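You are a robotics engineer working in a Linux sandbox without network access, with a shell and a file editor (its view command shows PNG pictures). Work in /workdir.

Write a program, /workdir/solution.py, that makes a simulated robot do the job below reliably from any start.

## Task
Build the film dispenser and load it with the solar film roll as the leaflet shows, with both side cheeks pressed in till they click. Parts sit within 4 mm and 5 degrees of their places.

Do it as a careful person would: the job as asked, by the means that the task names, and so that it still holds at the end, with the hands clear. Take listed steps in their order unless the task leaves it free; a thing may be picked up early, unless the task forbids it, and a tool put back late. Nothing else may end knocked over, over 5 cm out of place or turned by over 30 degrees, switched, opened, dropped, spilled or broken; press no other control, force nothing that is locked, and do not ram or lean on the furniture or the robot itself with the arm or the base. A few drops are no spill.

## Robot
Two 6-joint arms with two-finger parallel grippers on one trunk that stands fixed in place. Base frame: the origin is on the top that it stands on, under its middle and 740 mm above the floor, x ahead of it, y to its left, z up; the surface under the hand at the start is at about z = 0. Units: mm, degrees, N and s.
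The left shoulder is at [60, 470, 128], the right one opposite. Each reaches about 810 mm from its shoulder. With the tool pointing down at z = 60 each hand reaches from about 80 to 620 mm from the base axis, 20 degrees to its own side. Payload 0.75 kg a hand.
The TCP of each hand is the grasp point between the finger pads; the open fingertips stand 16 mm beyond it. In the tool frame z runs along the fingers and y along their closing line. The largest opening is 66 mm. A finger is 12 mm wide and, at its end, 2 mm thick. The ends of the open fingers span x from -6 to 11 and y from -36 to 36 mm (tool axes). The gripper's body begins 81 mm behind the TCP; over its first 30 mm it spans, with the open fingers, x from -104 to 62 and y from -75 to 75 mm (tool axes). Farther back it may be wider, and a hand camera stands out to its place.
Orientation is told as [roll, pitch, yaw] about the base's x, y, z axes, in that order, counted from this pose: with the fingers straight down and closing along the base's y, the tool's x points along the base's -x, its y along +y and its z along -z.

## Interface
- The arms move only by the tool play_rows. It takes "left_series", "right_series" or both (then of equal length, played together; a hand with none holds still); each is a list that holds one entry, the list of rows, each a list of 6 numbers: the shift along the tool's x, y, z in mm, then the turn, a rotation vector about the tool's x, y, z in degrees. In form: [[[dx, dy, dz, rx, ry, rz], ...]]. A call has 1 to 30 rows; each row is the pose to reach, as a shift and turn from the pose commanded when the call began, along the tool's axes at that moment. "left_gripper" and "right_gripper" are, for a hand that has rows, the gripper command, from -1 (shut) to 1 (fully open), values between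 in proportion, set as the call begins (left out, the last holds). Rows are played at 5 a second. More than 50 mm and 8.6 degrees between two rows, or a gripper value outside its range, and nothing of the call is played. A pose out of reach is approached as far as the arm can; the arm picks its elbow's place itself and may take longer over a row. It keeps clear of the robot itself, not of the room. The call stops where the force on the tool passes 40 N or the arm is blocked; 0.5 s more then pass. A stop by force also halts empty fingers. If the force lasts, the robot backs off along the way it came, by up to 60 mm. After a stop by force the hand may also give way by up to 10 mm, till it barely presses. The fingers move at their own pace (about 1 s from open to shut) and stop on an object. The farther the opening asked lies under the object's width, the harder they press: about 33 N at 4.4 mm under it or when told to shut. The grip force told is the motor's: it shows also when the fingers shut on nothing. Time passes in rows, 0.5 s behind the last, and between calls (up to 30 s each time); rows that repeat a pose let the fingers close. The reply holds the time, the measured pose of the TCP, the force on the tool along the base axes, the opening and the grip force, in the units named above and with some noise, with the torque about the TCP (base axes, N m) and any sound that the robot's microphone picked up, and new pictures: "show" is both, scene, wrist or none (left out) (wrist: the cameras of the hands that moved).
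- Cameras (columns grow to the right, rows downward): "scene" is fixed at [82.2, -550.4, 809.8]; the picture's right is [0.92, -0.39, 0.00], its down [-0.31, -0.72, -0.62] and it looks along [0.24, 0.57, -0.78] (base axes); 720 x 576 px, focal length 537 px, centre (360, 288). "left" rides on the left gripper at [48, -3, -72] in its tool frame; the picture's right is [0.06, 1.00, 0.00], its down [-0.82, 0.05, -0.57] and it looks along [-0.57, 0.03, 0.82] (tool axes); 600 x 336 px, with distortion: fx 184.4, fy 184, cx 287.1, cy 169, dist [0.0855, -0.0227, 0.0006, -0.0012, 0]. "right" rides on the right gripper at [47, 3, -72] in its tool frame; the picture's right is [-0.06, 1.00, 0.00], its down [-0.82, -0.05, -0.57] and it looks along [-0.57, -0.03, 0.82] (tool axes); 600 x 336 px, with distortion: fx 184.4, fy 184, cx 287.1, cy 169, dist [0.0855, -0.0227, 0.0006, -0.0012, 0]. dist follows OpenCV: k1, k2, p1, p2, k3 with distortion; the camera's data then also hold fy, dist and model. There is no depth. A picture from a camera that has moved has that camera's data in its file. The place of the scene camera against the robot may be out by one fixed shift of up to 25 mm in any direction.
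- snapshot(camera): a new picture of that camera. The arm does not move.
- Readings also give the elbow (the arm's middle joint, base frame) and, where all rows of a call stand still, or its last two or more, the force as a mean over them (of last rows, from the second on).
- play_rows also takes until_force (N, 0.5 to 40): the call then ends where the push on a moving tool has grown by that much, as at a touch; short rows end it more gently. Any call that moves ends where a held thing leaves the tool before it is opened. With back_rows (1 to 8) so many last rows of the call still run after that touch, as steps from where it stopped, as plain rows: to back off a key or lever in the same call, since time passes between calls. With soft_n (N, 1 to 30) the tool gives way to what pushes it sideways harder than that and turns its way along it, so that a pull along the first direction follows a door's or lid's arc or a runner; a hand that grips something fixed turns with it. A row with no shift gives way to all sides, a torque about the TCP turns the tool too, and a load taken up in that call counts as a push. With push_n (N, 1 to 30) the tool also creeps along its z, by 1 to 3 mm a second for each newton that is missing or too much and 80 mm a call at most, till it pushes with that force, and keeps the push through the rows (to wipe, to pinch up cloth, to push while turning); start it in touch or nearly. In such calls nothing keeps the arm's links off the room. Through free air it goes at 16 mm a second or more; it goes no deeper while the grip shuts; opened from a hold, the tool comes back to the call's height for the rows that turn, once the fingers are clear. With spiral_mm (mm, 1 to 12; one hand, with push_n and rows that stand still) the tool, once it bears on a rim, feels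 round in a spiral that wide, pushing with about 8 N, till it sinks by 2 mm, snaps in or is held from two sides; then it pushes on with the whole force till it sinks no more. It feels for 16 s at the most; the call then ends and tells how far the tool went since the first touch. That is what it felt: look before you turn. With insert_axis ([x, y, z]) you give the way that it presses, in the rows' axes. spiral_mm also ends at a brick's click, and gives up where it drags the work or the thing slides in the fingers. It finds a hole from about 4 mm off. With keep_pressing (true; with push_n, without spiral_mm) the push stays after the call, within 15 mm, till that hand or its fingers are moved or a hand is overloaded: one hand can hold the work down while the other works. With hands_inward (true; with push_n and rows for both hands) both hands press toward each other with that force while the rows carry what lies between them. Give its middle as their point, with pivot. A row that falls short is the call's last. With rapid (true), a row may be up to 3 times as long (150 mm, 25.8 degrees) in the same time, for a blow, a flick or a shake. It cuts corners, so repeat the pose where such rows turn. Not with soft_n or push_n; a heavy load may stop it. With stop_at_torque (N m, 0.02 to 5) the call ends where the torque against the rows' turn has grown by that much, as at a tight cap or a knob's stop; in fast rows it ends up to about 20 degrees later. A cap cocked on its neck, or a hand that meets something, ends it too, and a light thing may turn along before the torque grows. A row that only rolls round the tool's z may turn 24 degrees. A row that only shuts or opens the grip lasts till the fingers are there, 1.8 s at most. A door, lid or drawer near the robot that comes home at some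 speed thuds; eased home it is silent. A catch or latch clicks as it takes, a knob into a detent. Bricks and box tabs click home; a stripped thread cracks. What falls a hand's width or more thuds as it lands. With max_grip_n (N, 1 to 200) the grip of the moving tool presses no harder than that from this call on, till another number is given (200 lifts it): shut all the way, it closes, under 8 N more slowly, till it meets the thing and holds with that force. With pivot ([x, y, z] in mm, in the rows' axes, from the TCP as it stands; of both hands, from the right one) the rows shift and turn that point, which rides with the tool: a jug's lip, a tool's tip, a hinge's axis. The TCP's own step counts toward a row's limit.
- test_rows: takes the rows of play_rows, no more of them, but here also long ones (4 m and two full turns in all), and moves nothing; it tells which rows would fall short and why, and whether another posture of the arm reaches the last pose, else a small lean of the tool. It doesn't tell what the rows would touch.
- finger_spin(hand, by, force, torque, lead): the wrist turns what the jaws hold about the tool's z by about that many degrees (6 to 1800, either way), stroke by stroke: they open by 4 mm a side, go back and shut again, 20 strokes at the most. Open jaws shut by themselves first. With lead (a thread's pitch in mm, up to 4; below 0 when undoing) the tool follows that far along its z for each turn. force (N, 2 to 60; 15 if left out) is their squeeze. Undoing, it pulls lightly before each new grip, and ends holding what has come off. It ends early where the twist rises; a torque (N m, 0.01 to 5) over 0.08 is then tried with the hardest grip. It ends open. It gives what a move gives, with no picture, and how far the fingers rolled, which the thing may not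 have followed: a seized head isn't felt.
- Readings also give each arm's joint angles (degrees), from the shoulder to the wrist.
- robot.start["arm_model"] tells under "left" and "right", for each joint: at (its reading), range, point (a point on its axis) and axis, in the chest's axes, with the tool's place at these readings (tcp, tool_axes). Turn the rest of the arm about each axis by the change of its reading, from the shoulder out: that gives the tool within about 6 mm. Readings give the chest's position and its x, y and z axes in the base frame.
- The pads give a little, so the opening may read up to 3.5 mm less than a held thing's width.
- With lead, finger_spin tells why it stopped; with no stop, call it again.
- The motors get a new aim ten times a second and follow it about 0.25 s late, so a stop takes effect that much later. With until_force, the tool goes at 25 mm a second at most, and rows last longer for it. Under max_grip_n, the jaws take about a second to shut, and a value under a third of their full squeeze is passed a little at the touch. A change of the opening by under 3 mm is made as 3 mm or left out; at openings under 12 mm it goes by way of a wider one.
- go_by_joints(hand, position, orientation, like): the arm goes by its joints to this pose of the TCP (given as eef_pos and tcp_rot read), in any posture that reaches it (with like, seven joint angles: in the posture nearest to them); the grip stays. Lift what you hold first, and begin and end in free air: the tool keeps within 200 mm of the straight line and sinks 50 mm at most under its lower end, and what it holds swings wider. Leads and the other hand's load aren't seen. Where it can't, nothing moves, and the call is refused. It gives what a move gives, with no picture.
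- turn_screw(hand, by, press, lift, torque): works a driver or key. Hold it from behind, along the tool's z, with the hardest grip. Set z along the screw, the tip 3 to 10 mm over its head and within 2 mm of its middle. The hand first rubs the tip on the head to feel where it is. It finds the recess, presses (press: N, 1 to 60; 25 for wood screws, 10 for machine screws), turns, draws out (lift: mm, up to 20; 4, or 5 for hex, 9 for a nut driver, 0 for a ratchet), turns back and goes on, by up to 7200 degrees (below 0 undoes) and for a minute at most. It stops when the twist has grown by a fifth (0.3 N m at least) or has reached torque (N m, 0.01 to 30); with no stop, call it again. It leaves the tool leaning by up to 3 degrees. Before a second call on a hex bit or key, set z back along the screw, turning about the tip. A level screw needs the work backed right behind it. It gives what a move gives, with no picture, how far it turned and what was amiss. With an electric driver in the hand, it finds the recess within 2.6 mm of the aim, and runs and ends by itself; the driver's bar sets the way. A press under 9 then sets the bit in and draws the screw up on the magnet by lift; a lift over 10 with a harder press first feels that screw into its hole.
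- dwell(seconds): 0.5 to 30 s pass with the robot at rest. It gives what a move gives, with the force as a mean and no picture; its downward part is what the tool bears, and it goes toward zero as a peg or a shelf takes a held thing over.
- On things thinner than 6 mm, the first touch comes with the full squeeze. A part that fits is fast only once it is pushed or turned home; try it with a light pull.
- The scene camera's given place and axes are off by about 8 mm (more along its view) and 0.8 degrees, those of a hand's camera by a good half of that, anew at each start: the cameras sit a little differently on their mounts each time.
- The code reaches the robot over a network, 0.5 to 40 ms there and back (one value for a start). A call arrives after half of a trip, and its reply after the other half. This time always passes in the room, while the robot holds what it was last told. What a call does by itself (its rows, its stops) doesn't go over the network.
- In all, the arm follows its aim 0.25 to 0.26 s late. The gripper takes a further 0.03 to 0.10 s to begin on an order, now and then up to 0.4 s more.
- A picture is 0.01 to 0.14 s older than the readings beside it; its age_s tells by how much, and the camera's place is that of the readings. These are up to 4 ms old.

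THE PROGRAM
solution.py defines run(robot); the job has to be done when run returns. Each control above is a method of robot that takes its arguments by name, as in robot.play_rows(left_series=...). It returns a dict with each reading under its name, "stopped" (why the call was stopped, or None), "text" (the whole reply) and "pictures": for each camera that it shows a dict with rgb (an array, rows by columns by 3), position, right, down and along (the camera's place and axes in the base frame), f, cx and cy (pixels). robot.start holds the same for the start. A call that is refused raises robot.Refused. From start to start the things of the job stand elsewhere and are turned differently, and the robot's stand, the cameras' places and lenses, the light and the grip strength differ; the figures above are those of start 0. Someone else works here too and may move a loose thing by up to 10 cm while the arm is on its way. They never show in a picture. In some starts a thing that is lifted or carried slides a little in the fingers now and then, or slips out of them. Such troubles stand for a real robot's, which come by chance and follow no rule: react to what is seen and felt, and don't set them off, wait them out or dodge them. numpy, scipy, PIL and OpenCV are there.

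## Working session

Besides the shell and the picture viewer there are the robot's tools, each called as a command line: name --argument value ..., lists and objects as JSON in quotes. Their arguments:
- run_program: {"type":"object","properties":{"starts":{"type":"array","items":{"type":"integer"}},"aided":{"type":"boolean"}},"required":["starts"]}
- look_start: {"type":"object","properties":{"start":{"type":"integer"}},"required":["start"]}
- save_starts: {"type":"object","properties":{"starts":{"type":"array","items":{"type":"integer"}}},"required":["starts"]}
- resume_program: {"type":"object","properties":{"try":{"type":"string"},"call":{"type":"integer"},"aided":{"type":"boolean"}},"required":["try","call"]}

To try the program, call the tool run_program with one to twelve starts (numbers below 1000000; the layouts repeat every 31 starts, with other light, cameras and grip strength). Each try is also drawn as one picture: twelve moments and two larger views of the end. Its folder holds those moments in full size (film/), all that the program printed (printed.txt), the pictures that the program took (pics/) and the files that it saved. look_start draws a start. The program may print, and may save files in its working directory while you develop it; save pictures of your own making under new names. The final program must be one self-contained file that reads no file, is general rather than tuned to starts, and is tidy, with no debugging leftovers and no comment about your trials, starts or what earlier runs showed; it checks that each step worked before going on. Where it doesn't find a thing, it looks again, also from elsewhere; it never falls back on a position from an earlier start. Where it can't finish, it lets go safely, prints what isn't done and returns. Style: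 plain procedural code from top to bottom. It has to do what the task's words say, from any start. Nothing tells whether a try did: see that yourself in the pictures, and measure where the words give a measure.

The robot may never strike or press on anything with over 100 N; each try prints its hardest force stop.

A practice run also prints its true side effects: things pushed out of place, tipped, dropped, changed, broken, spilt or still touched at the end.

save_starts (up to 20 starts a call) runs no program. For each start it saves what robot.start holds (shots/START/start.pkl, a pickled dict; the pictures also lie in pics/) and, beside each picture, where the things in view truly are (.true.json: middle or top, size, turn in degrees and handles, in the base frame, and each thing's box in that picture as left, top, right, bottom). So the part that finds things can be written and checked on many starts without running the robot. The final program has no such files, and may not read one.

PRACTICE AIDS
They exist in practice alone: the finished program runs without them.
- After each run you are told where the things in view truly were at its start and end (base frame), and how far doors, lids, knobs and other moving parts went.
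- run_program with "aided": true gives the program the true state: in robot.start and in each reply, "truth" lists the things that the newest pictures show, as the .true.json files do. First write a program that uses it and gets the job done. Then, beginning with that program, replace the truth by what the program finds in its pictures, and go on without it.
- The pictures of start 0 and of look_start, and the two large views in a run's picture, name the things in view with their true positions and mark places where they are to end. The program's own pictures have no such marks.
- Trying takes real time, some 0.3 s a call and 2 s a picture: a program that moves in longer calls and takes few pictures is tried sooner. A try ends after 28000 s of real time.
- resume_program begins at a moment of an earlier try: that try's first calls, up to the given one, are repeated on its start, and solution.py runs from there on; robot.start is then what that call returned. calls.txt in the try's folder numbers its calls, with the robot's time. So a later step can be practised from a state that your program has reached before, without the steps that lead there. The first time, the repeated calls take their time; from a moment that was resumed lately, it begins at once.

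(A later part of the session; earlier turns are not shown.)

View /workdir/runs/038_start232/film.png

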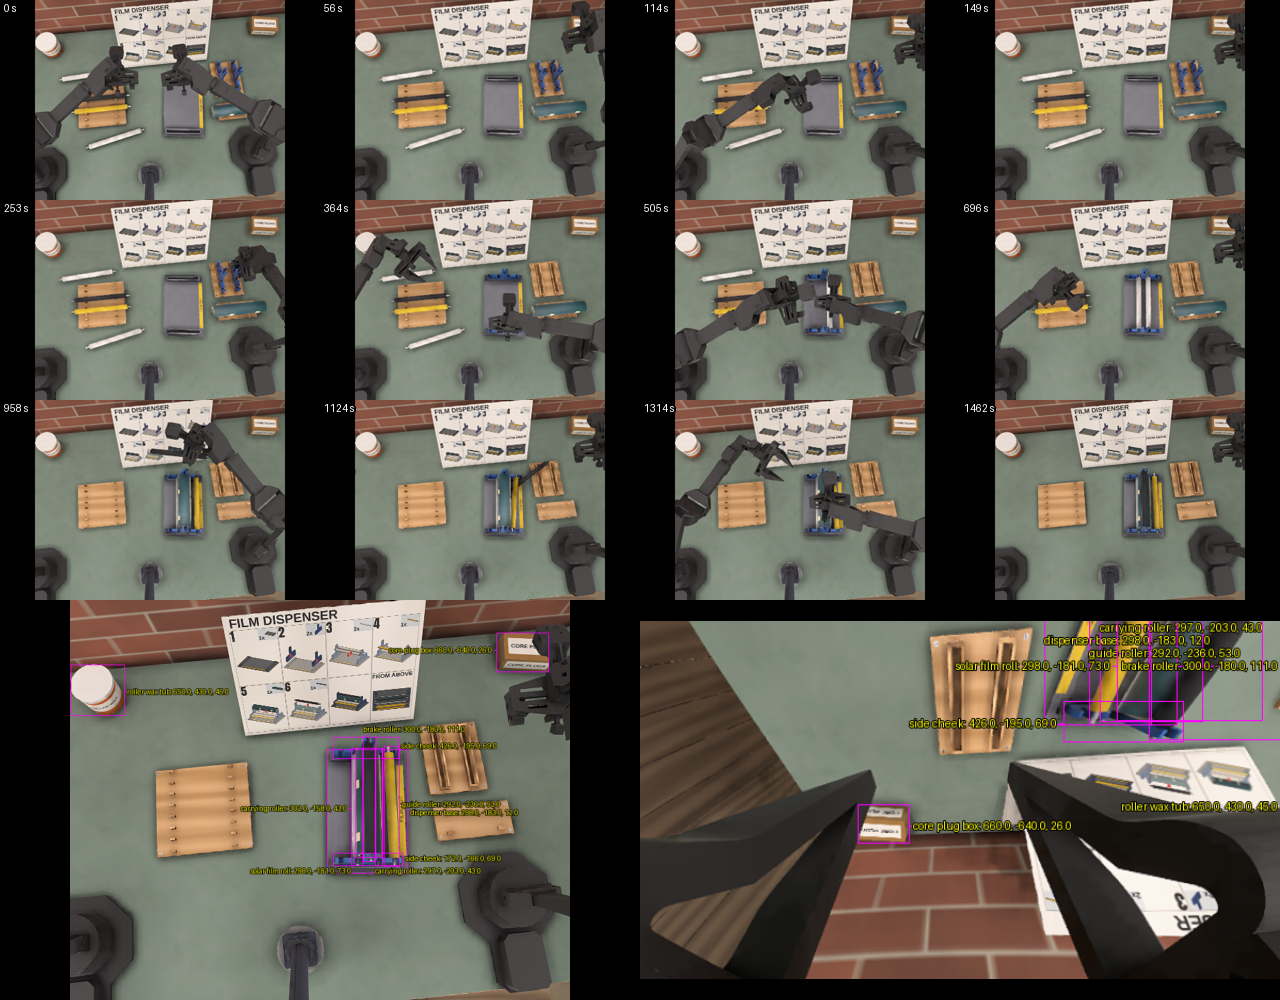

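```bash
cd /workdir && md5sum solution.py keep_038.py && wc -l src/*.py solution.py && cat runs/038_start232/printed.txt | head -50
```

```text
0c63199788893ec0be60eb7bd506a90f  solution.py
0c63199788893ec0be60eb7bd506a90f  keep_038.py
    76 src/1_geometry.py
   141 src/2_shapes.py
    95 src/3_arm.py
   361 src/4_vision.py
   236 src/5_motion.py
   254 src/6_survey.py
   308 src/7_job.py
    95 src/9_run.py
    44 src/dev.py
    13 src/x_base.py
    19 src/x_drop.py
    23 src/x_probe.py
     2 src/x_slide.py
    18 src/x_spare.py
  1548 solution.py
  3233 total
While fitting the guide roller: the right hand was stopped: stopped in row 9 (right hand): the held thing left the tool; the commanded pose is now the measured one.
While fitting the brake roller: the right hand was stopped: stopped in row 5 (right hand): the force on the tool passed its limit at 40 N (the readings are from after the stop); the commanded pose is now the measured one.
While fitting the brake roller: the right hand was stopped: stopped in row 7 (right hand): the held thing left the tool; the commanded pose is now the measured one.
While fitting the brake roller: the right hand was stopped: stopped in row 10 (right hand): the held thing left the tool; the commanded pose is now the measured one.
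While fitting the brake roller: the right hand was stopped: stopped in row 6 (right hand): the held thing left the tool; the commanded pose is now the measured one.
While fitting the brake roller: the brake roller cannot be made out in the hand.
While fitting the brake roller: the right hand was stopped: stopped in row 8 (right hand): the held thing left the tool; the commanded pose is now the measured one.
The dispenser is built and loaded.
```

```bash
cd /workdir && cat src/7_job.py
```

```text
# ---------------------------------------------------------------- choosing how to hold a part

BACK_OFF = 70  # from a part, before it is taken and after it is let go


def toppled(kind, pose):
    return not kind.round and pose[Z, Z] < 0.75


def is_spare(kind, seat):
    return any(seat is spare for spare in kind.spares)


def backed_off(kind, pose, distance):
    """A rod is approached along the z of its frame, which may be rolled; a cheek straight from above."""
    return pose @ shift(0, 0, distance) if kind.round else shift(0, 0, distance) @ pose


def stance(world, arm, part, pose, grip, rise, width, roll_cost):
    """The easiest way for an arm to hold a part at a pose, and to raise it or to leave it there."""
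    rolls = np.arange(-48, 49, 6) if part.kind.round else [0]
    flips, rolls = np.array(list(product((0, 180), rolls))).T
    turns = turn(Z, flips) @ turn(X, rolls)
    tools = pose @ turns @ inv(grip)
    postures = joints_for(arm, np.array([tools, shift(0, 0, rise / 2) @ tools, shift(0, 0, rise) @ tools,
                                         *[backed_off(part.kind, pose @ turns, BACK_OFF * k) @ inv(grip)
                                           for k in (0.4, 1)]]))
    room = joint_room(postures).min(0)
    slack = 2.5 if arm.load else 0  # a grip never comes out quite as planned
    fits = np.flatnonzero((room > -slack) & (abs(postures - postures[0]).max((0, 2)) < 60))
    if not len(fits):
        return None
    floor = min(0, pose[Z, 3] - part.kind.width / 2) - 2
    gaps = clearance(world, arm, postures[:, fits], part, width, floor, loaded=False).min(0)
    costs = roll_cost * abs(rolls[fits]) + 2 * np.maximum(9 - room[fits], 0) + 8 * np.maximum(4 - gaps, 0)
    costs[gaps < -2 - slack] = np.inf
    best = fits[costs.argmin()]
    return Record(turn=turns[best], postures=postures[:, best], cost=costs.min()) if costs.min() < np.inf else None


def approach_width(kind):
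    return min(OPEN, kind.width + 12)


def release_width(kind):
    return min(OPEN, kind.width + 8)


def stance_at_seat(world, arm, part, seat, grip):
    return stance(world, arm, part, world.base.pose @ seat, grip, part.kind.gates[0], release_width(part.kind), 0.7)


def plan_carry(world, part, source, seat):
    """The arm and the grip that serve best both at the source and at the seat."""
    kind, best = part.kind, Record(cost=np.inf)
    pinch, grips = kind.pinch, [(0.7 * abs(lean) + 0.8 * max(-lean, 0) + abs(along) * kind.width / 44, lean, along)
                                for lean, along in product(range(-20, kind.lean + 1, 5), kind.slides)]
    if toppled(kind, source):  # the fingertips alone can hold it, and not firmly enough for pressing it in
        pinch, grips = 12, [(abs(lean - 72), lean, 0) for lean in range(55, 126, 5) if is_spare(kind, seat)]
    for (cost, lean, along), arm in product(sorted(grips), world.arms):
        if cost > best.cost:
            break
        cost += sum(14 * (along == old.along) + 8 * (abs(lean - old.lean) < 8)
                    for old in part.failed_plans if old.arm is arm)
        grip = inv(shift(along, 0, 0) @ turn(Y, 180 - lean) @ shift(0, 0, -pinch))
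        take = stance(world, arm, part, source, grip, BACK_OFF, approach_width(kind), 2.0)
        leave = take and stance_at_seat(world, arm, part, seat, grip)
        if leave and cost + take.cost + leave.cost < best.cost:
            best = Record(arm=arm, part=part, seat=seat, lean=lean, along=along, grip=grip, take=take,
                          cost=cost + take.cost + leave.cost)
    return best


def plans_for(world, part, seat):
    """The direct carry, and unless that is easy, those by way of a spare place on the base."""
    plans = [plan_carry(world, part, part.pose, seat)]
    if plans[0].cost > part.kind.detour + 20:
        for spare in part.kind.spares:
            onward = plan_carry(world, part, world.base.pose @ spare, seat).cost
            if toppled(part.kind, spare):  # the last resort is to lay it down in some other way
                onward = world.random.uniform(300, 400)
            plans.append(plan_carry(world, part, part.pose, spare))
            plans[-1].cost += part.kind.detour + onward
    if norm((part.pose - world.base.pose)[:2, 3]) < 150:  # what lies on the base is in the way, so it goes first
        for plan in plans:
            plan.cost -= 1000
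    return plans


def choose_plan(world, kind, seat):
    parts = [part for part in world.parts if part.kind is kind and part.pose is not None]
    plans = [plan for part in parts for plan in plans_for(world, part, seat)]
    plan = min(plans, key=lambda plan: plan.cost)
    if plan.cost == np.inf:
        for part in parts:
            lose(part)
        raise Trouble(f'no hand can bring the {kind.name} to its seat')
    return plan


# ---------------------------------------------------------------- taking a part

def holds(arm, kind):
    return abs(arm.width - kind.width + 2) < 4.5


def apart(part, pose, other):
    """How far the part would stick out of one pose if it lay at the other."""
    here, there = (apply(each, part.kind.balls[:, :3]) for each in (pose, other))
    return norm(here[:, None] - there, axis=2).min(1).max()


def check_place(world, arm, part):
    """Corrects the pose of a part that is about to be taken, as far as the hand's camera shows it."""
    views, others = [look(world, arm)], scenery(world, part)
    spread = (2, 8, 8, 2, 1.5, 1.5) if toppled(part.kind, part.pose) else part.kind.spread_at_rest
    found, = fit(views, [guess(part.shape, part.pose, spread)], others, (24, 16, 10, 6, 3, 3), views[0])
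    found = best_of(views, found, [part.pose], spread, others, CLOSE)
    report('above', found)
    ends_in_doubt = part.kind.round and found.support < 0.6 and len(part.failed_plans) < 4
    if (found.blank > 0.25 * found.count + 5 or apart(part, found.pose, part.pose) > 22
            or ends_in_doubt and slid_by(views, found, others)):
        raise Trouble(f'the {part.kind.name} is not where it was')
    if found.count >= 25 and found.share > 0.45:
        part.pose = found.pose


def take(world, plan):
    """Grips a part, checking on the way down that it is still there, and lifts it."""
    arm, part, kind = plan.arm, plan.part, plan.part.kind

    def over_part(height):
        return backed_off(kind, part.pose @ plan.take.turn, height) @ inv(plan.grip)

    part.failed_plans.append(plan)
    travel(world, arm, plan.take.postures[-1])
    try:
        settle(world, arm, over_part(BACK_OFF), 2)
        check_place(world, arm, part)
        set_fingers(world, arm, approach_width(kind))
        settle(world, arm, over_part(42), 1.2)
        check_place(world, arm, part)
        approach(world, arm, over_part(0), 8.5)
        check_place(world, arm, part)
        set_fingers(world, arm, 0)
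        note('shut', arm.width, unstep(plan.grip @ inv(part.pose @ plan.take.turn) @ tool_pose(arm)))
        if not holds(arm, kind):
            raise Trouble(f'the fingers missed the {kind.name}')
    except Trouble:
        lose(part)
        raise
    part.failed_plans.pop()
    offset = unstep(inv(plan.grip) @ inv(tool_pose(arm)) @ part.pose @ plan.take.turn) * (1, 0, 1, 0, 1, 0)
    arm.load, arm.grip, arm.source, part.shape = part, plan.grip @ step(offset), tool_pose(arm), kind.shape
    arm.goal, arm.setbacks = plan.seat, 0
    slide(world, arm, shift(0, 0, BACK_OFF) @ tool_pose(arm), 10)


def let_go(world, arm):
    part, arm.load = arm.load, None
    set_fingers(world, arm, release_width(part.kind))
    slide(world, arm, backed_off(part.kind, part.pose, BACK_OFF) @ inv(arm.grip), 10)
    set_fingers(world, arm, OPEN)


def put_back(world, arm):
    """Lays the held part down where it was taken from."""
    part = arm.load
    travel(world, arm, joints_for(arm, shift(0, 0, BACK_OFF) @ arm.source))
    with suppress(Trouble):
        approach(world, arm, arm.source)
    let_go(world, arm)
    lose(part)


# ---------------------------------------------------------------- putting a part into its seat

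def sight(world, arm, part, pose, spread):
    """Both hands look at a part and the base. Gives their poses as this arm would have to reach for them."""
    views = [look(world, each) for each in (arm, other_arm(world, arm))]
    found, base = firm_fit(world, views, [guess(part.shape, pose, spread),
                                          guess(world.base.shape, world.base.pose, BASE_SPREAD)],
                           scenery(world, part, world.base))
    report('part', found)
    report('base', base)
    if not borne_out(base):
        lose(world.base)
        raise Trouble('the base is not where it was')
    world.base.pose = flat(base.pose)
    return found, base.pose


def line_up(world, arm, seat, way, gate, spread, slack):
    """Brings the held part to a gate over its seat. Gives the tool's pose for the seat itself."""
    part = arm.load
    for _ in range(4):
        found, base = sight(world, arm, part, part.pose, spread)
        if not borne_out(found):
            raise Trouble(f'the {part.kind.name} cannot be made out in the hand')
        arm.grip = inv(tool_pose(arm)) @ found.pose
        over = base @ gate @ seat @ way
        miss = unstep(inv(over) @ found.pose)
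        note('miss', miss)
        faults = [*miss[:2], miss[5], norm(miss[3 + part.kind.round:5])]
        if norm(np.divide(faults, part.kind.play)) < slack and abs(miss[Z]) < 3 * slack:
            break
        settle(world, arm, over @ inv(arm.grip), 0.4, 8)
    return base @ seat @ way @ inv(arm.grip)


def enter_channel(world, arm, home):
    """The channel is hardly longer than the cheek. So one corner goes in first and finds the end wall."""
    def tool_for(along, over_wall, tilt):
        corner = shift(0, -75, -CHEEK_FOOT)
        cheek = shift(0, along, END_WALL_TOP - PLATE_TOP + over_wall) @ corner @ turn(X, tilt) @ inv(corner)
        return home @ arm.grip @ cheek @ inv(arm.grip)

    settle(world, arm, tool_for(3, 6, 4), 0.7, 6)
    note('enter', unstep(inv(tool_for(3, 6, 4) @ arm.grip) @ tool_pose(arm) @ arm.grip))
    for pose in tool_for(3, -7, 4), tool_for(-2.5, -7, 4), tool_for(-2.5, -7, 0), shift(0, 0, -1) @ home:
        approach(world, arm, pose)
        note('enter', unstep(inv(pose @ arm.grip) @ tool_pose(arm) @ arm.grip))


def enter_notches(world, arm, home):
    """A roller is hardly shorter than the gap between the cheeks. So one end goes in first and finds its cheek."""
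    def tool_for(along, aside, height, tilt):
        middle = shift(0, 0, (home @ arm.grip)[Z, 3]) @ flat(home @ arm.grip)
        return middle @ shift(along, aside, height) @ turn(Y, tilt) @ inv(middle) @ home

    for pose in tool_for(3, 0, 29, 0), tool_for(3, 0, 24, -3), tool_for(-3, 0, 24, -3), tool_for(-3, 0, 14, 0):
        approach(world, arm, pose)
    for aside in 0, 2, -2:  # a pin may catch on the mouth of its notch
        note('aside', aside)
        with suppress(Blocked):
            return approach(world, arm, tool_for(0, aside, -1, 0))
    raise Blocked('the pins do not go into their notches')


def press_home(world, arm, home):
    """Presses a cheek down, harder and harder, until it clicks."""
    q = joints_for(arm, home)
    middle, half = friction_band(arm, q)
    for force in (6, 12, 18, 24, 30, 35):
        if not arm.load.clicked:
            give = give_under(arm, q, (0, 0, -force))
            aim = q - arm.errors[:6] + middle + give + np.clip(give, -half, half)
            play(world, arm, [*np.linspace(arm.aim, aim, 4)[1:], aim, aim, aim])
            note('press', force, unstep(inv(home @ arm.grip) @ tool_pose(arm) @ arm.grip))
    ease_off(world, arm)
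    if not arm.load.clicked:
        raise Trouble('the side cheek did not click')


def place_in_reach(world, arm):
    """The held part's goal, or else a spare place, with the way to hold the part there."""
    for seat in arm.goal, *arm.load.kind.spares:
        leave = stance_at_seat(world, arm, arm.load, seat, arm.grip)
        if leave:
            return seat, leave
    raise Trouble(f'the {arm.name} hand cannot bring the {arm.load.kind.name} to its seat')


def put_in(world, arm):
    """Lines the held part up while the other hand watches, seats it, lets go and checks that it sits."""
    part, kind = arm.load, arm.load.kind
    seat, leave = place_in_reach(world, arm)
    travel(world, arm, leave.postures[2])
    arm.claims = list(leave.postures)
    targets = [guess(kind.shape, world.base.pose @ shift(0, 0, gate) @ seat, kind.spread_in_hand)
               for gate in kind.gates]
    look_at(world, other_arm(world, arm), targets + [guess(world.base.shape, world.base.pose, BASE_SPREAD)],
            scenery(world, part, world.base))
    arm.claims = []
    wide_of_towers = np.clip((seat[Y, 3] - CHANNEL_Y) / 4, -6, 6)
    home = line_up(world, arm, seat, leave.turn, shift(0, wide_of_towers, kind.gates[0]), kind.spread_in_hand, 1.8)
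    approach(world, arm, shift(0, 0, kind.gates[1]) @ home)
    home = line_up(world, arm, seat, leave.turn, shift(0, 0, kind.gates[1]), (2, *kind.spread_in_hand[1:]), 1)
    if kind is FILM:
        approach(world, arm, shift(0, 0, 9) @ home)
        note('down', (tool_pose(arm) - home)[:3, 3])
        settle(world, arm, shift(0, 0, 9) @ home, 0.8)
        note('down', (tool_pose(arm) - home)[:3, 3])
        approach(world, arm, shift(0, 0, -1) @ home)
        note('in', (tool_pose(arm) - home)[:3, 3])
    elif kind.round:
        enter_notches(world, arm, home)
        note('in', (tool_pose(arm) - home)[:3, 3])
    elif is_spare(kind, seat):
        approach(world, arm, shift(0, 0, -3) @ home)
    else:
        enter_channel(world, arm, home)
        press_home(world, arm, home)
    let_go(world, arm)
    lose(part)
    found, base = sight(world, arm, part, world.base.pose @ seat, (1.5, 4, 4, ROUND if kind.round else 2, 2, 2))
    note('seated', unstep(inv(base @ seat) @ found.pose))
    part.pose = world.base.pose @ inv(base) @ found.pose
    if not borne_out(found) or not sits_in(world, part, seat):
        lose(part)
        raise Trouble(f'the {kind.name} was not seen to sit in its seat')


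def sits_in(world, part, seat):
    """The film's outline is less sure than the others', but neither can it rest anywhere close to its seat."""
    return apart(part, part.pose, world.base.pose @ seat) < (13 if part.kind is FILM else 7)
```

```bash
cd /workdir && cat src/9_run.py && cat src/6_survey.py
```

```text
# ---------------------------------------------------------------- the job

ATTEMPTS = 12


def withdraw(world):
    """Takes both hands clear of the work, with whatever they still hold."""
    for arm in sorted(world.arms, key=lambda arm: -tool_pose(arm)[Z, 3]):
        arm.claims = []
        if arm.load and (arm.load.clicked or not holds(arm, arm.load.kind)):
            lose(arm.load)
            arm.load = None
        if not arm.load and arm.width < OPEN - 3:
            set_fingers(world, arm, arm.width + 8)
        tool = tool_pose(arm)
        if tool[Z, 3] < 170 and (arm.width < OPEN - 3 or clearance(world, arm, arm.q, floor=LOW_FLOOR) < 20):
            clear = shift(0, 0, 175 - tool[Z, 3]) @ tool if arm.load else tool @ shift(0, 0, -BACK_OFF)
            path = straight_path(arm, tool, clear, 10)
            path = path[np.minimum.accumulate(joint_room(path)) > min(-2, joint_room(arm.q))]
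            if len(path):
                follow(world, arm, path)
        if not arm.load and arm.width < OPEN - 3:
            set_fingers(world, arm, OPEN)
        if route(world, arm, TUCKED) is not None:  # else the other hand has to go first
            park(world, arm)
    for arm in world.arms:
        park(world, arm)


def get_bearings(world):
    """Surveys the table, beginning anew if that goes wrong."""
    for _ in range(3):
        try:
            withdraw(world)
            return survey(world)
        except Trouble as trouble:
            print(f'While surveying the table: {trouble}.')
    raise Trouble('the table could not be surveyed')


def install(world, kind, seat):
    """Brings a part of the kind into the seat, beginning anew after each mishap."""
    parts = [part for part in world.parts if part.kind is kind and part.seat is None]
    for _ in range(ATTEMPTS):
        try:
            withdraw(world)
            world.floor = HIGH_FLOOR
            if world.base.pose is None:
                find_again(world, world.base)
            for part in parts:
                if part.pose is None and not part.clicked:
                    find_again(world, part, [seat, *kind.spares] if kind.round else [seat])
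            world.floor = LOW_FLOOR
            for part in parts:
                if part.clicked or kind.round and sits_in(world, part, seat):
                    part.pose, part.seat = None, seat
                    world.base.shape = join([world.base.shape, placed(kind.shape, seat)])
                    return
            arm = next((arm for arm in world.arms if arm.load), None)
            if arm:
                arm.setbacks += 1
            if arm and arm.setbacks > 2 and kind.round:
                put_back(world, arm)
                continue
            if not arm:
                plan = choose_plan(world, kind, seat)
                note_plan(plan)
                arm = plan.arm
                take(world, plan)
            put_in(world, arm)
        except Trouble as trouble:
            print(f'While fitting the {kind.name}: {trouble}.')
    raise Trouble(f'the {kind.name} could not be fitted')


def run(robot):
    world = new_world(robot)
    try:
        get_bearings(world)
        for kind, seats in STEPS:
            supply = [part.pose[:3, 3] for part in world.parts if part.kind is kind and part.pose is not None]
            shoulder = SHOULDERS['right' if supply and supply[0][Y] < 0 else 'left']
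            for seat in sorted(seats, key=lambda seat: -norm((world.base.pose @ seat)[:3, 3] - shoulder)):
                install(world, kind, seat)
        print('The dispenser is built and loaded.')
    except Trouble as trouble:
        left_over = ', '.join(part.kind.name for part in world.parts if part.seat is None)
        print(f'Giving up, because {trouble}. Not fitted: {left_over}.')
        for arm in world.arms:
            with suppress(Trouble):
                withdraw(world)
                if arm.load:
                    put_back(world, arm)
        with suppress(Trouble):
            withdraw(world)
# ---------------------------------------------------------------- what is to be found

def rod_pattern(colour, radius, height):
    flank = (radius + 7, radius + 20)
    return Record(period=180, extent=(150, radius + 14), rest=shift(0, 0, height), layers=[
        (colour, height, [(1, (0, 116), (3 - radius, radius - 3)), (-0.4, (0, 116), flank),
                          (-0.4, (0, 116), (-flank[1], -flank[0])), (-0.2, (126, 156), (-radius, radius))])])


BASE_PATTERN = Record(period=360, extent=(80, 60), rest=np.eye(4), layers=[
    (YELLOW, PLATE_TOP, [(0.5, (0, 108), (-89, -77)), (-0.3, (0, 108), (-66, -40)), (-0.2, (116, 146), (-89, -77))]),
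    (GREY, PLATE_TOP, [(0.5, (0, 112), (-68, 86)), (-0.3, (0, 150), (99, 114)), (-0.2, (158, 173), (-90, 90))])])
LEAFLET_PATTERN = Record(period=360, extent=(150, 80), rest=np.eye(4), layers=[
    (WHITE, 0, [(0.4, (0, 205), (-92, -72)), (-0.4, (0, 205), (-122, -102))]),
    (WHITE, 90, [(0.6, (0, 205), (-60, -34)), (-0.6, (218, 260), (-60, -34))])])
STANDING_CHEEK_PATTERN = Record(period=180, extent=(90, 30), rest=turn(Z, 90) @ shift(0, 0, 9 + CHEEK_FOOT), layers=[
    (BLUE, 33, [(0.6, (0, 72), (-4, 4)), (-0.2, (0, 72), (14, 32)), (-0.2, (0, 72), (-32, -14)),
                (-0.2, (84, 110), (-6, 6))]),
    (BLUE, 85, [(0.4, (0, 12), (-4, 4)), (-0.4, (24, 70), (-6, 6))])])


def way_to_lie(shape, pattern, spread):
    return Record(shape=shape, pattern=pattern, spread=spread)


def fallen_cheek(tilt, level):
    """A cheek that leans over by an angle, with its foot at a level."""
    sine, cosine = np.sin(np.radians(tilt)), np.cos(np.radians(tilt))

    def between(low, high):
        return (low - CHEEK_FOOT) * sine - 4 * cosine, (high - CHEEK_FOOT) * sine + 4 * cosine

    foot = [(0.6, (0, 72), between(2, 32)), (-0.3, (84, 104), between(0, 50)),
            (-0.3, (0, 72), (-CHEEK_FOOT * sine - 32, -CHEEK_FOOT * sine - 14))]
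    tower = [(0.4, (0, 12), between(45, 115)), (-0.4, (24, 72), between(62, 120))]
    pattern = Record(period=360, extent=(40, 40), layers=[(BLUE, level + 3 + 20 * cosine, foot),
                                                          (BLUE, level + 3 + 85 * cosine, tower)],
                     rest=shift(0, 0, level + CHEEK_FOOT * cosine) @ turn(Z, -90) @ turn(Y, -tilt))
    return way_to_lie(CHEEK, pattern, (12, 8, 8, 5, 12, 8))


PIN_HEIGHT = PLATE_TOP + NOTCH_FLOOR + PIN_RADIUS
FILM_HEIGHT = PIN_HEIGHT + np.sqrt((FILM_RADIUS + ROLLER_RADIUS) ** 2 - INNER_NOTCH ** 2)
SPARE_NOTCHES = [shift(0, CHANNEL_Y + OUTER_NOTCH, PIN_HEIGHT)]
SPARE_SPOTS = ([shift(0, 0, PLATE_TOP + CHEEK_FOOT) @ turn(Z, yaw) for yaw in range(0, 180, 15)]
               + [shift(0, 0, PLATE_TOP + 5) @ turn(Z, yaw) @ turn(Y, 90) for yaw in range(0, 360, 30)])


def rod_kind(name, shape, radius, levels, **handling):
    lies = [way_to_lie(shape, rod_pattern(shape.colour[0], radius, level), (12, 8, 8, ROUND, 3, 3)) for level in levels]
    return Record(name=name, shape=shape, lies=lies, width=2 * radius, round=True,
                  spread_at_rest=(5, 8, 2, ROUND, 0.7, 2), spread_in_hand=(5, 1.5, 3, ROUND, 3, 1), **handling)


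def roller_kind(name, colour, gates):
    return rod_kind(name, roller_shape(colour), ROLLER_RADIUS, (15, 45, 72), balls=ROLLER_BALLS, pinch=9,
                    lean=50, slides=(0, -20, 20, -40, 40), gates=gates, play=(1.6, 1.5, 0.6, 0.8),
                    spares=SPARE_NOTCHES, detour=30)


# pinch: how far short of the part's origin the TCP stays; lean: how far the hand may lean over it;
# slides: how far off its middle it may be held; gates: the heights over its seat at which it is lined up;
# play: how exactly, in x, y, yaw and tilt; spares: where on the base it may be set down for a new grip;
# detour: what that costs a plan
SIDE_CHEEK = Record(name='side cheek', shape=CHEEK, width=27, round=False, spread_at_rest=(8, 8, 2, 0.7, 0.7, 2),
                    lies=[way_to_lie(CHEEK_IN_STAND, STANDING_CHEEK_PATTERN, (8, 8, 3, 1, 2, 3)),
                          *map(fallen_cheek, (90, 90, 70, 48, 25, 90), (8, 25, 15, 18, 18, 50))],
                    spread_in_hand=(3, 1.5, 3, 1.5, 3, 2), balls=CHEEK_BALLS, pinch=8, lean=60, slides=(0,),
                    gates=(45, 20), play=(1.2, 1.5, 0.8, 1), spares=SPARE_SPOTS, detour=300)
CARRYING_ROLLER = roller_kind('carrying roller', WHITE, (108, 28))
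GUIDE_ROLLER = roller_kind('guide roller', YELLOW, (104, 28))
BRAKE_ROLLER = roller_kind('brake roller', BLACK, (55, 29))
FILM = rod_kind('film roll', FILM_ROLL, FILM_RADIUS, (31, 75), balls=FILM_BALLS, pinch=2, lean=30,
                slides=(0, -14, 14), gates=(105, 91), play=(1.6, 3, 1.5, 1), spares=[], detour=0)
DISPENSER = Record(name='base', lies=[way_to_lie(None, BASE_PATTERN, (8, 8, 2, 0.3, 0.3, 3))])
STAND_UP_LEAFLET = Record(name='leaflet', lies=[way_to_lie(LEAFLET, LEAFLET_PATTERN, (20, 20, 1, 0.3, 0.3, 5))])
BASE_SPREAD = (3, 3, 2, 0.3, 0.3, 0.8)

STEPS = [(SIDE_CHEEK, [shift(side * CHANNEL_X, CHANNEL_Y, PLATE_TOP + CHEEK_FOOT) for side in (-1, 1)]),
         (CARRYING_ROLLER, [shift(0, CHANNEL_Y + side * INNER_NOTCH, PIN_HEIGHT) for side in (-1, 1)]),
         (GUIDE_ROLLER, [shift(0, CHANNEL_Y - OUTER_NOTCH, PIN_HEIGHT)]),
         (FILM, [shift(0, CHANNEL_Y, FILM_HEIGHT)]),
         (BRAKE_ROLLER, [shift(0, CHANNEL_Y, FILM_HEIGHT + FILM_RADIUS + ROLLER_RADIUS)])]


def new_thing(kind, shape):
    """A thing has no pose while its place is unknown, and after it has become part of the base's shape."""
    return Record(kind=kind, shape=shape, pose=None, last_seen=None, seat=None, clicked=False, failed_plans=[])


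def new_world(robot):
    arms = [Record(name=name, errors=np.zeros(12), load=None, claims=[], tint=None, finger_margin=5)
            for name in SHOULDERS]
    base, leaflet = new_thing(DISPENSER, without_long_rims(BASE)), new_thing(STAND_UP_LEAFLET, LEAFLET)
    parts = [new_thing(kind, kind.shape) for kind, seats in STEPS for _ in seats]
    world = Record(robot=robot, arms=arms, base=base, leaflet=leaflet, parts=parts, things=[base, leaflet, *parts],
                   random=np.random.default_rng(0), floor=HIGH_FLOOR)
    read(world, robot.start)
    for arm in arms:
        arm.aim = at_rest(arm)
    return world


# ---------------------------------------------------------------- survey and calibration

ERROR_SPREAD = np.array([1, 1, 1.5, 2.5, 2.5, 2.5, 4, 4, 4, 0.5, 0.5, 0.5])
SWEEP = [(-15, 290, -85), (5, 350, 0), (50, 350, 0), (35, 330, -85), (70, 300, 85)]  # azimuth, radius, roll


def sweep(world, arm):
    """Pictures of the arm's side of the table, from above all that stands on it; a little different each time."""
    side, views = np.sign(-SHOULDERS[arm.name][Y]), []
    for azimuth, radius, roll in SWEEP + (arm.tint is not None) * world.random.uniform(-1, 1, (5, 3)) * (8, 10, 30):
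        pose = (shift(*SHOULDERS[arm.name][:2], 0) @ turn(Z, side * azimuth) @ shift(radius, 0, 310)
                @ turn(Y, 180) @ turn(Z, side * roll))
        travel(world, arm, joints_for(arm, pose))
        views.append(look(world, arm))
    if arm.tint is None:
        arm.tint = table_tint([view.image for view in views])
        for view in views:
            view.colours = relative_colours(view.image, arm.tint)
    return views


def sight_base(view, pose):
    """Notes where the base lies as this view alone sees it, unless the view has a better sighting."""
    for reaches in WIDE, (28, 20, 14, 10, 6, 4, 3):
        found, = fit([view], [guess(BASE, pose, (25, 25, 25, 5, 5, 6))], [], reaches, view)
        if found.share > 0.6 and found.count >= 60 and merit(found) > view.merit:
            view.merit, view.base = merit(found), inv(view.camera) @ found.pose
            view.weights = inv(np.linalg.cholesky(found.covariance + np.diag((0.7 * VIEW_SPREAD) ** 2)))


def calibrate(world, views):
    """Finds the errors of both arms, and the base's place, that explain the sightings of the base."""
    def misses(values):
        base, rows = shift(*values[24:26], 0) @ turn(Z, values[26]), [values[:24] / np.tile(ERROR_SPREAD, 2)]
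        for arm, errors, own in zip(world.arms, values[:24].reshape(2, 12), sighted):
            if own:
                seen = (tool_pose(arm, [view.reading + errors[:6] for view in own]) @ step(errors[6:])
                        @ np.array([view.mount @ view.base for view in own]))
                rows.append(np.array([view.weights for view in own]) @ unstep(inv(base) @ seen)[..., None])
        return np.concatenate([row.ravel() for row in rows])

    sighted = [[view for view in views if view.arm is arm and view.merit] for arm in world.arms]
    values = np.r_[world.arms[0].errors, world.arms[1].errors, world.base.pose[:2, 3], yaw_of(world.base.pose)]
    for scale in (40, 12, 3):  # false sightings lose their say by degrees
        values = least_squares(misses, values, loss='cauchy', f_scale=scale).x
    world.base.pose = shift(*values[24:26], 0) @ turn(Z, values[26])
    for arm, errors in zip(world.arms, values[:24].reshape(2, 12)):
        arm.errors, arm.q = errors, arm.reading + errors[:6]
    for view in views:
        set_camera(view, view.arm.errors)
    for view, misfit in zip(sighted[0] + sighted[1], norm(misses(values)[24:].reshape(-1, 6), axis=1)):
        view.agrees = misfit < 4.5
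        view.misfit = misfit


def recalibrate(world, views):
    for view in views:
        if not view.agrees:
            sight_base(view, world.base.pose)
    calibrate(world, views)


def find_base(world):
    """Sweeps the table. The arms are not calibrated yet, so each view is searched by itself."""
    views = []
    while len(views) < 30 and not any(view.merit > 70 for view in views):
        for arm in world.arms:
            for view in sweep(world, arm):
                for place in search([view], BASE_PATTERN, [], 2):
                    sight_base(view, place)
                views.append(view)
            park(world, arm)
    sighted = sorted([view for view in views if view.merit], key=lambda view: -view.merit)
    if not sighted:
        raise Trouble('the base was not found')
    world.base.pose = flat(sighted[0].camera @ sighted[0].base)
    unsighted = list(SHOULDERS)
    for view in sighted:  # to begin with, each arm goes by its best sighting that roughly bears this out
        miss = unstep(inv(world.base.pose) @ view.camera @ view.base)
        if view.arm.name in unsighted and norm(miss[:3]) < 90 and norm(miss[3:]) < 20:
            unsighted.remove(view.arm.name)
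        else:
            view.merit = 0
    return views


def locate(world, thing, views, hints=()):
    """Searches the views for a thing: at the hinted poses, and in each way that it may lie."""
    others = scenery(world, thing)
    fits = [fit(views, [guess(thing.shape, hint, thing.kind.lies[0].spread)], others, reaches)[0]
            for hint in hints for reaches in (CLOSE, WIDE)]
    for lie in thing.kind.lies:
        fits += [fit(views, [guess(lie.shape or thing.shape, place, lie.spread)], others)[0]
                 for place in search(views, lie.pattern, others, 2)]
        finds = [found for found in fits if found.count > 110 and found.share > 0.6 and found.support > 0.35]
        if any(found.share > 0.8 for found in finds):
            break
    note('locate', thing.kind.name, len(views), *[f'| {fmt(f.pose[:3, 3].round())} n{f.count} sh{f.share:.2f} su{f.support:.2f}' for f in sorted(fits, key=merit)[::-1][:3]])
    if finds:
        found = max(finds, key=merit)
        thing.pose, thing.shape = flat(found.pose) if thing is world.base else found.pose, found.shape
    return bool(finds)


def lose(thing):
    thing.last_seen, thing.pose = thing.pose, None


def find_again(world, thing, seats=()):
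    """Looks round the place where a thing was last seen, then over the whole table."""
    arms, views = [arm for arm in world.arms if not arm.load], []
    hints = [world.base.pose @ seat for seat in seats]
    if thing.last_seen is not None:
        arm = min(arms, key=lambda arm: norm(thing.last_seen[:3, 3] - SHOULDERS[arm.name]))
        area = guess(BASE, flat(thing.last_seen), BASE_SPREAD)
        hints.append(thing.last_seen)
        while len(views) < 6 and not (len(views) > 2 and locate(world, thing, views, hints)):
            views.append(look_at(world, arm, [area], scenery(world, thing), views, 260))
        park(world, arm)
    for arm in arms:
        if thing.pose is None:
            views += sweep(world, arm)
            park(world, arm)
            locate(world, thing, views, hints)
    if thing.pose is None:
        thing.last_seen = None
        raise Trouble(f'the {thing.kind.name} was not found')


def survey(world):
    """Finds the base and the leaflet, calibrates both arms by close-ups of the base, and then finds the parts."""
    views = find_base(world)
    calibrate(world, views)
    recalibrate(world, views)
    if not locate(world, world.leaflet, views):
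        with suppress(Trouble):
            find_again(world, world.leaflet)
    for arm in world.arms:
        close_ups = []
        while sum(view.agrees for view in close_ups) < 6 and len(close_ups) < 12:
            close_ups.append(look_at(world, arm, [guess(BASE, world.base.pose, BASE_SPREAD)],
                                     scenery(world, world.base), [view for view in views if view.merit], 230))
            views.append(close_ups[-1])
            recalibrate(world, views)
        park(world, arm)
        arm.finger_margin = 1.5
    note('calibration', np.array([view.misfit for view in views if view.merit]), unstep(world.base.pose))
    for part in world.parts:
        locate(world, part, views)
```

```bash
cd /workdir && cat src/5_motion.py && cat src/dev.py && cat build.sh
```

```text
# ---------------------------------------------------------------- moving

TUCKED = np.array([0, -12, 88, 0, 100, 0])  # hand high up and near its own shoulder
LOW_FLOOR, HIGH_FLOOR = 55, 130  # what is not modelled lies below these: racks and stands, or any part
TRAVEL_ROOM = 25


def read(world, reply):
    for arm in world.arms:
        roll, pitch, yaw = reply[arm.name + '_tcp_rot']
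        pose = shift(*reply[arm.name + '_eef_pos']) @ turn(Z, yaw) @ turn(Y, pitch) @ turn(X, roll) @ turn(Y, 180)
        arm.reading = joints_for(arm, pose)
        arm.q = arm.reading + arm.errors[:6]
        arm.width = reply[arm.name + '_gripper_width']
        if arm.load:
            arm.load.pose = tool_pose(arm) @ arm.grip


def at_rest(arm):
    """The command under which the joints stay where they are."""
    return arm.reading + friction_band(arm, arm.q)[0]


def play(world, arm, aims, **options):
    """Commands a series of joint angles. Rows count from the last command, which arm.aim keeps."""
    series = []
    for start, end in zip([arm.aim, *aims], aims):
        change = unstep(inv(tool_pose(arm, start)) @ tool_pose(arm, end))
        series += list(np.linspace(start, end, 2 + int(max(norm(change[:3]) / 45, norm(change[3:]) / 7.5)))[1:])
    for batch in np.array_split(series, 1 + len(series) // 23):
        rows = unstep(inv(tool_pose(arm, arm.aim)) @ tool_pose(arm, batch))
        try:
            reply = world.robot.play_rows(**{arm.name + '_series': [rows.tolist()]}, **options)
        except world.robot.Refused as refusal:
            raise Trouble(f'a move was refused: {refusal}')
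        read(world, reply)
        arm.aim = batch[-1]
        if arm.load and any(line.startswith('heard') and 'snap' in line for line in reply['text'].splitlines()):
            arm.load.clicked = arm.load.kind is SIDE_CHEEK
        if reply['stopped']:
            arm.aim = at_rest(arm)
            raise Trouble(f'the {arm.name} hand was stopped: {reply["stopped"]}')
    return reply


def follow(world, arm, path, touching=False):
    """Takes the joints along a path, leading them by as much as gravity and friction hold them back."""
    lead, aims = arm.aim - arm.reading, []
    for before, q in zip([arm.q, *path], path):
        middle, half = friction_band(arm, q)
        lead = np.clip(lead + 8 * (q - before), middle - half, middle + half)
        aims.append(q - arm.errors[:6] + lead)
    reply = play(world, arm, aims + [aims[-1]] * 2 + [aims[-1] - lead + middle])
    if not touching:  # what is left over is put down, in part, to a wrong idea of the command
        arm.aim = (arm.aim + at_rest(arm)) / 2
    return reply


def straight_path(arm, start, end, pace):
    """Joint angles along a straight line of the tool, pace mm apart."""
    change = unstep(inv(start) @ end)
    count = 1 + int(max(norm(change[:3]) / pace, norm(change[3:]) / 4))
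    return joints_for(arm, start @ step(np.linspace(0 * change, change, count + 1)[1:]))


def slide(world, arm, pose, pace=15, touching=False):
    path = straight_path(arm, tool_pose(arm), pose, pace)
    if joint_room(path).min() < min(-6, joint_room(arm.q) - 1):
        raise Trouble(f'the {arm.name} hand cannot reach there')
    return follow(world, arm, path, touching)


def settle(world, arm, pose, tolerance=0.6, pace=15):
    """Moves straight to a pose in free air and corrects what the soft joints leave."""
    for _ in range(4):
        slide(world, arm, pose, pace)
        miss = unstep(inv(pose) @ tool_pose(arm))
        if max(norm(miss[:3]), norm(miss[3:]) * 1.5) < tolerance:
            return


def ease_off(world, arm):
    play(world, arm, list(np.linspace(arm.aim, at_rest(arm), 5)[1:]))


def approach(world, arm, pose, tolerance=6):
    """Moves straight to a pose in short stretches, and eases off where something is in the way."""
    change = unstep(inv(tool_pose(arm)) @ pose)
    for goal in tool_pose(arm) @ step(np.linspace(0 * change, change, 2 + int(norm(change[:3]) / 22))[1:]):
        for extra in (0, 4):  # mm, to overcome what is only the joints' friction
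            slide(world, arm, shift(*extra * unit((goal - tool_pose(arm))[:3, 3])) @ goal, 6, touching=True)
            if norm((goal - tool_pose(arm))[:3, 3]) < tolerance:
                break
        else:
            ease_off(world, arm)
            raise Blocked(f'something is in the way of the {arm.name} hand')


def set_fingers(world, arm, width):
    play(world, arm, [arm.aim] * 7, **{arm.name + '_gripper': min(width, OPEN) / (OPEN / 2) - 1})


def other_arm(world, arm):
    return world.arms[arm is world.arms[0]]


def scenery(world, *skip):
    """The shapes of all things whose places are known."""
    return [placed(thing.shape, thing.pose) for thing in world.things
            if thing.pose is not None and not any(thing is left_out for left_out in skip)]


def clearance(world, arm, q, skip=None, width=None, floor=0, loaded=True):
    """The smallest gap that the arm and its load leave, for each posture."""
    _, _, elbow, _, _, tool = links(arm, q)
    balls = hand_balls(arm.width if width is None else width)
    if arm.load and loaded:
        balls = np.vstack([balls, carry_balls(arm.grip, arm.load.kind.balls)])
    balls = np.concatenate([carry_balls(elbow, FOREARM_BALLS), carry_balls(tool, balls)], -2)
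    centres = balls[..., :3]
    robot = np.vstack([TRUNK_BALLS, MOUNT_BALLS, arm_balls(other_arm(world, arm))])
    squares = (centres ** 2).sum(-1)[..., None] + (robot[:, :3] ** 2).sum(1) - 2 * centres @ robot[:, :3].T
    gaps = np.minimum(centres[..., Z] - floor, (np.sqrt(squares) - robot[:, 3]).min(-1) - 10)
    for shape in scenery(world, skip, arm.load):
        gaps = np.minimum(gaps, distance_to(shape, centres))
    return (gaps - balls[..., 3]).min(-1)


def joint_path(arm, corners):
    """Rows through a few postures, evenly paced, with a gentle start and end."""
    fine = np.vstack([np.linspace(a, b, 12) for a, b in zip(corners, corners[1:])])
    moves = unstep(inv(tool_pose(arm, fine[:-1])) @ tool_pose(arm, fine[1:]))
    heave = abs(np.diff(fine[:, 1])) / np.interp(fine[1:, 2], (42, 70), (1.8, 8))  # a stretched arm must go slowly
    rows = np.r_[0, np.cumsum(np.max([norm(moves[:, :3], axis=1) / 32, norm(moves[:, 3:], axis=1) / 6, heave], 0))]
    pace = np.ones(int(rows[-1]) + 3)
    pace[[0, -1]] = 0.3
    return np.array([np.interp(np.cumsum(pace) / pace.sum() * rows[-1], rows, angles) for angles in fine.T]).T


def route(world, arm, goal):
    """The shortest roomy way to a posture, drawing the hand up and in as far as that needs."""
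    ways = []
    for first, second, roll in product((0, 0.15, 0.35, 0.65, 1), (0, 0.15, 0.35, 0.65, 1), range(4)):
        corners = np.array([arm.q, arm.q, goal, goal])
        corners[1:3, 1:5] += np.array([[first], [second]]) * (TUCKED - corners[1:3])[:, 1:5]
        corners[1:3, 5] = ((arm.q[5], goal[5]), (arm.q[5], arm.q[5]), (goal[5], goal[5]), (0, 0))[roll]
        ways.append(corners)
    ways.sort(key=lambda corners: norm(np.diff(corners, axis=0) * (3, 3, 2, 1, 1, 1), axis=1).sum())
    for room, growth in ((65, 0.3), (40, 0.15), (TRAVEL_ROOM, 0.05), (TRAVEL_ROOM, 0)):
        floor = world.floor + TRAVEL_ROOM - room
        at_start, at_goal = clearance(world, arm, np.array([arm.q, goal]), floor=floor) - 3
        for corners in ways:
            path = joint_path(arm, corners)
            gone = np.cumsum(norm(np.diff(tool_pose(arm, [arm.q, *path])[:, :3, 3], axis=0), axis=1))
            needed = np.minimum(at_start + growth * gone, at_goal + growth * (gone[-1] - gone)).clip(None, room)
            if (joint_room(path).min() > min(0, joint_room(corners[[0, 3]]).min()) - 3
                    and (clearance(world, arm, path, floor=floor) > needed).all()):
                return path
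    return None


def travel(world, arm, goal):
    if abs(goal - arm.q).max() < 1.5:
        return
    path = route(world, arm, goal)
    if path is None:
        raise Trouble(f'the {arm.name} hand has no clear way')
    follow(world, arm, path)


def park(world, arm):
    travel(world, arm, TUCKED)


def look(world, arm):
    """Takes a picture with a hand at rest."""
    return taken_view(world, arm, play(world, arm, [arm.aim], show='wrist')['pictures'][arm.name])


def taken_view(world, arm, picture):
    axes = np.linalg.svd(np.array([picture['right'], picture['down'], picture['along']], float).T)
    told = shift(*picture['position'])
    told[:3, :3] = axes[0] @ axes[2]
    arm.lens = Record(focal=np.array([picture['f'], picture['fy']]), distortion=picture['dist'],
                      centre=np.array([picture['cx'], picture['cy']]))
    arm.mount = inv(tool_pose(arm, arm.reading)) @ told
    view = imagined_view(world, arm, arm.q)
    view.image = cv2.GaussianBlur(picture['rgb'].astype('f4'), (0, 0), 0.7)
    if arm.tint is not None:
        view.colours = relative_colours(view.image, arm.tint)
    return view


def imagined_view(world, arm, q):
    _, upper, _, _, _, _ = links(arm, q)
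    balls = np.vstack([TRUNK_BALLS, carry_balls(upper, UPPER_ARM_BALLS), arm_balls(other_arm(world, arm))])
    view = Record(arm=arm, reading=q - arm.errors[:6], lens=arm.lens, mount=arm.mount, balls=balls,
                  fingers=fingers_shape(round(arm.width)), merit=0, agrees=False)
    set_camera(view, arm.errors)
    return view


def doubt(view, target, others):
    """The variance, in square mm, that the view would leave of the places of the target's ends."""
    slopes = outline(view, target.shape, target.pose, others, 8).slopes
    slopes = np.c_[slopes, np.ones(len(slopes))] / np.hypot(1, 0.7 * norm(slopes[:, :3], axis=1))[:, None]
    covariance = inv(slopes.T @ slopes + np.diag(np.r_[target.spread, 1] ** -2.0))
    return np.diag(covariance) @ (2, 1, 1, 1, 2, 2, 0)


def look_at(world, arm, targets, others, earlier=(), nearest=210):
    """Takes a picture from where it tells most about the targets, and unlike the earlier views."""
    azimuth, tilt, roll, distance, raised = world.random.uniform(
        (0, 0, 0, nearest, 0), (360, 65, 360, nearest + 170, 26), (9000, 5)).T
    middle = np.mean([target.pose[:3, 3] for target in targets[:2]], axis=0)
    cameras = (shift(*middle) @ turn(Z, azimuth) @ turn(Y, 180 - tilt) @ turn(Z, roll) @ shift(0, 0, -distance)
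               @ turn(X, -raised))
    postures = joints_for(arm, cameras @ inv(step(arm.errors[6:]) @ arm.mount))
    postures = postures[joint_room(postures) > 4][:600]
    postures = postures[clearance(world, arm, postures, floor=world.floor) > TRAVEL_ROOM + 5][:45]
    shapes = [placed(target.shape, target.pose) for target in targets]
    costs = []
    for q in postures:
        view = imagined_view(world, arm, q)
        novelty = min([norm(view.reading - seen.reading) for seen in earlier if seen.arm is arm] + [120])
        left_open = sum(doubt(view, target, others + shapes[k + 1:]) for k, target in enumerate(targets))
        lowness = max(np.degrees(np.arccos(unit(view.camera[:3, 3] - middle)[Z])) - 40, 0)
        costs.append(6 * np.log(left_open) + 0.1 * (lowness - novelty) + 0.01 * norm(q - arm.q))
    for q in postures[np.argsort(costs)[:20]]:
        path = route(world, arm, q)
        if path is not None:
            follow(world, arm, path)
            return look(world, arm)
    raise Trouble(f'the {arm.name} hand found no place to look from')




# ================= DEV HARNESS (not part of the final program)
import pickle, time, traceback
np.set_printoptions(precision=2, suppress=True, linewidth=170)
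LOG = []
class Spy:
    def __init__(self, robot): self.r = robot; self.start = robot.start; self.Refused = robot.Refused; LOG.append(('start', {}, robot.start, time.process_time()))
    def __getattr__(self, name):
        f = getattr(self.r, name)
        def call(**kw):
            reply = f(**kw); LOG.append((name, kw, reply, time.process_time())); return reply
        return call
_run = run
def fmt(x): return ' '.join(f'{v:.1f}' for v in np.ravel(x)) if isinstance(x, np.ndarray) else str(x)
TEXT = []
_print = print
def print(*a): TEXT.append(f'{len(LOG) - 1} ' + ' '.join(map(str, a))); _print(TEXT[-1][:600])
def note(*a): TEXT.append(f'  {len(LOG) - 1} ' + ' '.join(map(fmt, a)))
def report(tag, f, absolute=False):
    if f is None: return note(tag, None)
    note(tag, unstep(f.pose) if absolute else f.change, f'n{f.count} b{f.blank} sh{f.share:.2f} sup{f.support:.2f} sd', f.spread[:3])
def note_plan(p):
    note('PLAN', p.part.kind.name, p.arm.name, round(p.cost), 'lean/slide/roll', p.lean, p.along, int(round(np.degrees(np.arcsin(p.take.turn[2, 1])))), 'SPARE' * is_spare(p.part.kind, p.seat))
WORLD = []; NOTES = {}
_new_world = new_world
def new_world(robot):
    WORLD.append(_new_world(robot)); return WORLD[0]
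_taken_view = taken_view
def taken_view(world, arm, picture):
    import sys
    f = sys._getframe(1); names = []
    while f and len(names) < 6: names.append(f.f_code.co_name); f = f.f_back
    NOTES[len(LOG) - 1] = dict(where=names, poses=[t.pose for t in world.things], seats=[p.seat for p in world.parts], stand=[p.shape is CHEEK_IN_STAND for p in world.parts],
        loads=[(next(i for i, p in enumerate(world.parts) if p is a.load), a.grip) if a.load else None for a in world.arms])
    return _taken_view(world, arm, picture)
def run(robot):
    t = time.process_time()
    try: _run(Spy(robot))
    except Exception: note(traceback.format_exc()); print('FAILED', traceback.format_exc()[-250:])
    finally:
        print('calls', len(LOG), 'pictures', sum(len(x[2].get('pictures', {})) for x in LOG), 'cpu', round(time.process_time() - t), 'time', LOG[-1][2].get('time'))
        open('notes.txt', 'w').write('\n'.join(TEXT) + '\n')
        pickle.dump((LOG, NOTES, [(a.errors, a.tint) for a in WORLD[0].arms]), open('log.pkl', 'wb'))
#!/bin/sh
cd /workdir/src; cat [1-9]_*.py > ../sol.py
if [ "$1" = final ]; then grep -vE '^ +(note|report|note_plan)\(|view\.misfit = ' ../sol.py > ../solution.py; else cat ../sol.py dev.py $1 > ../solution.py; fi
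cd ..; python3 -c "import solution"
```

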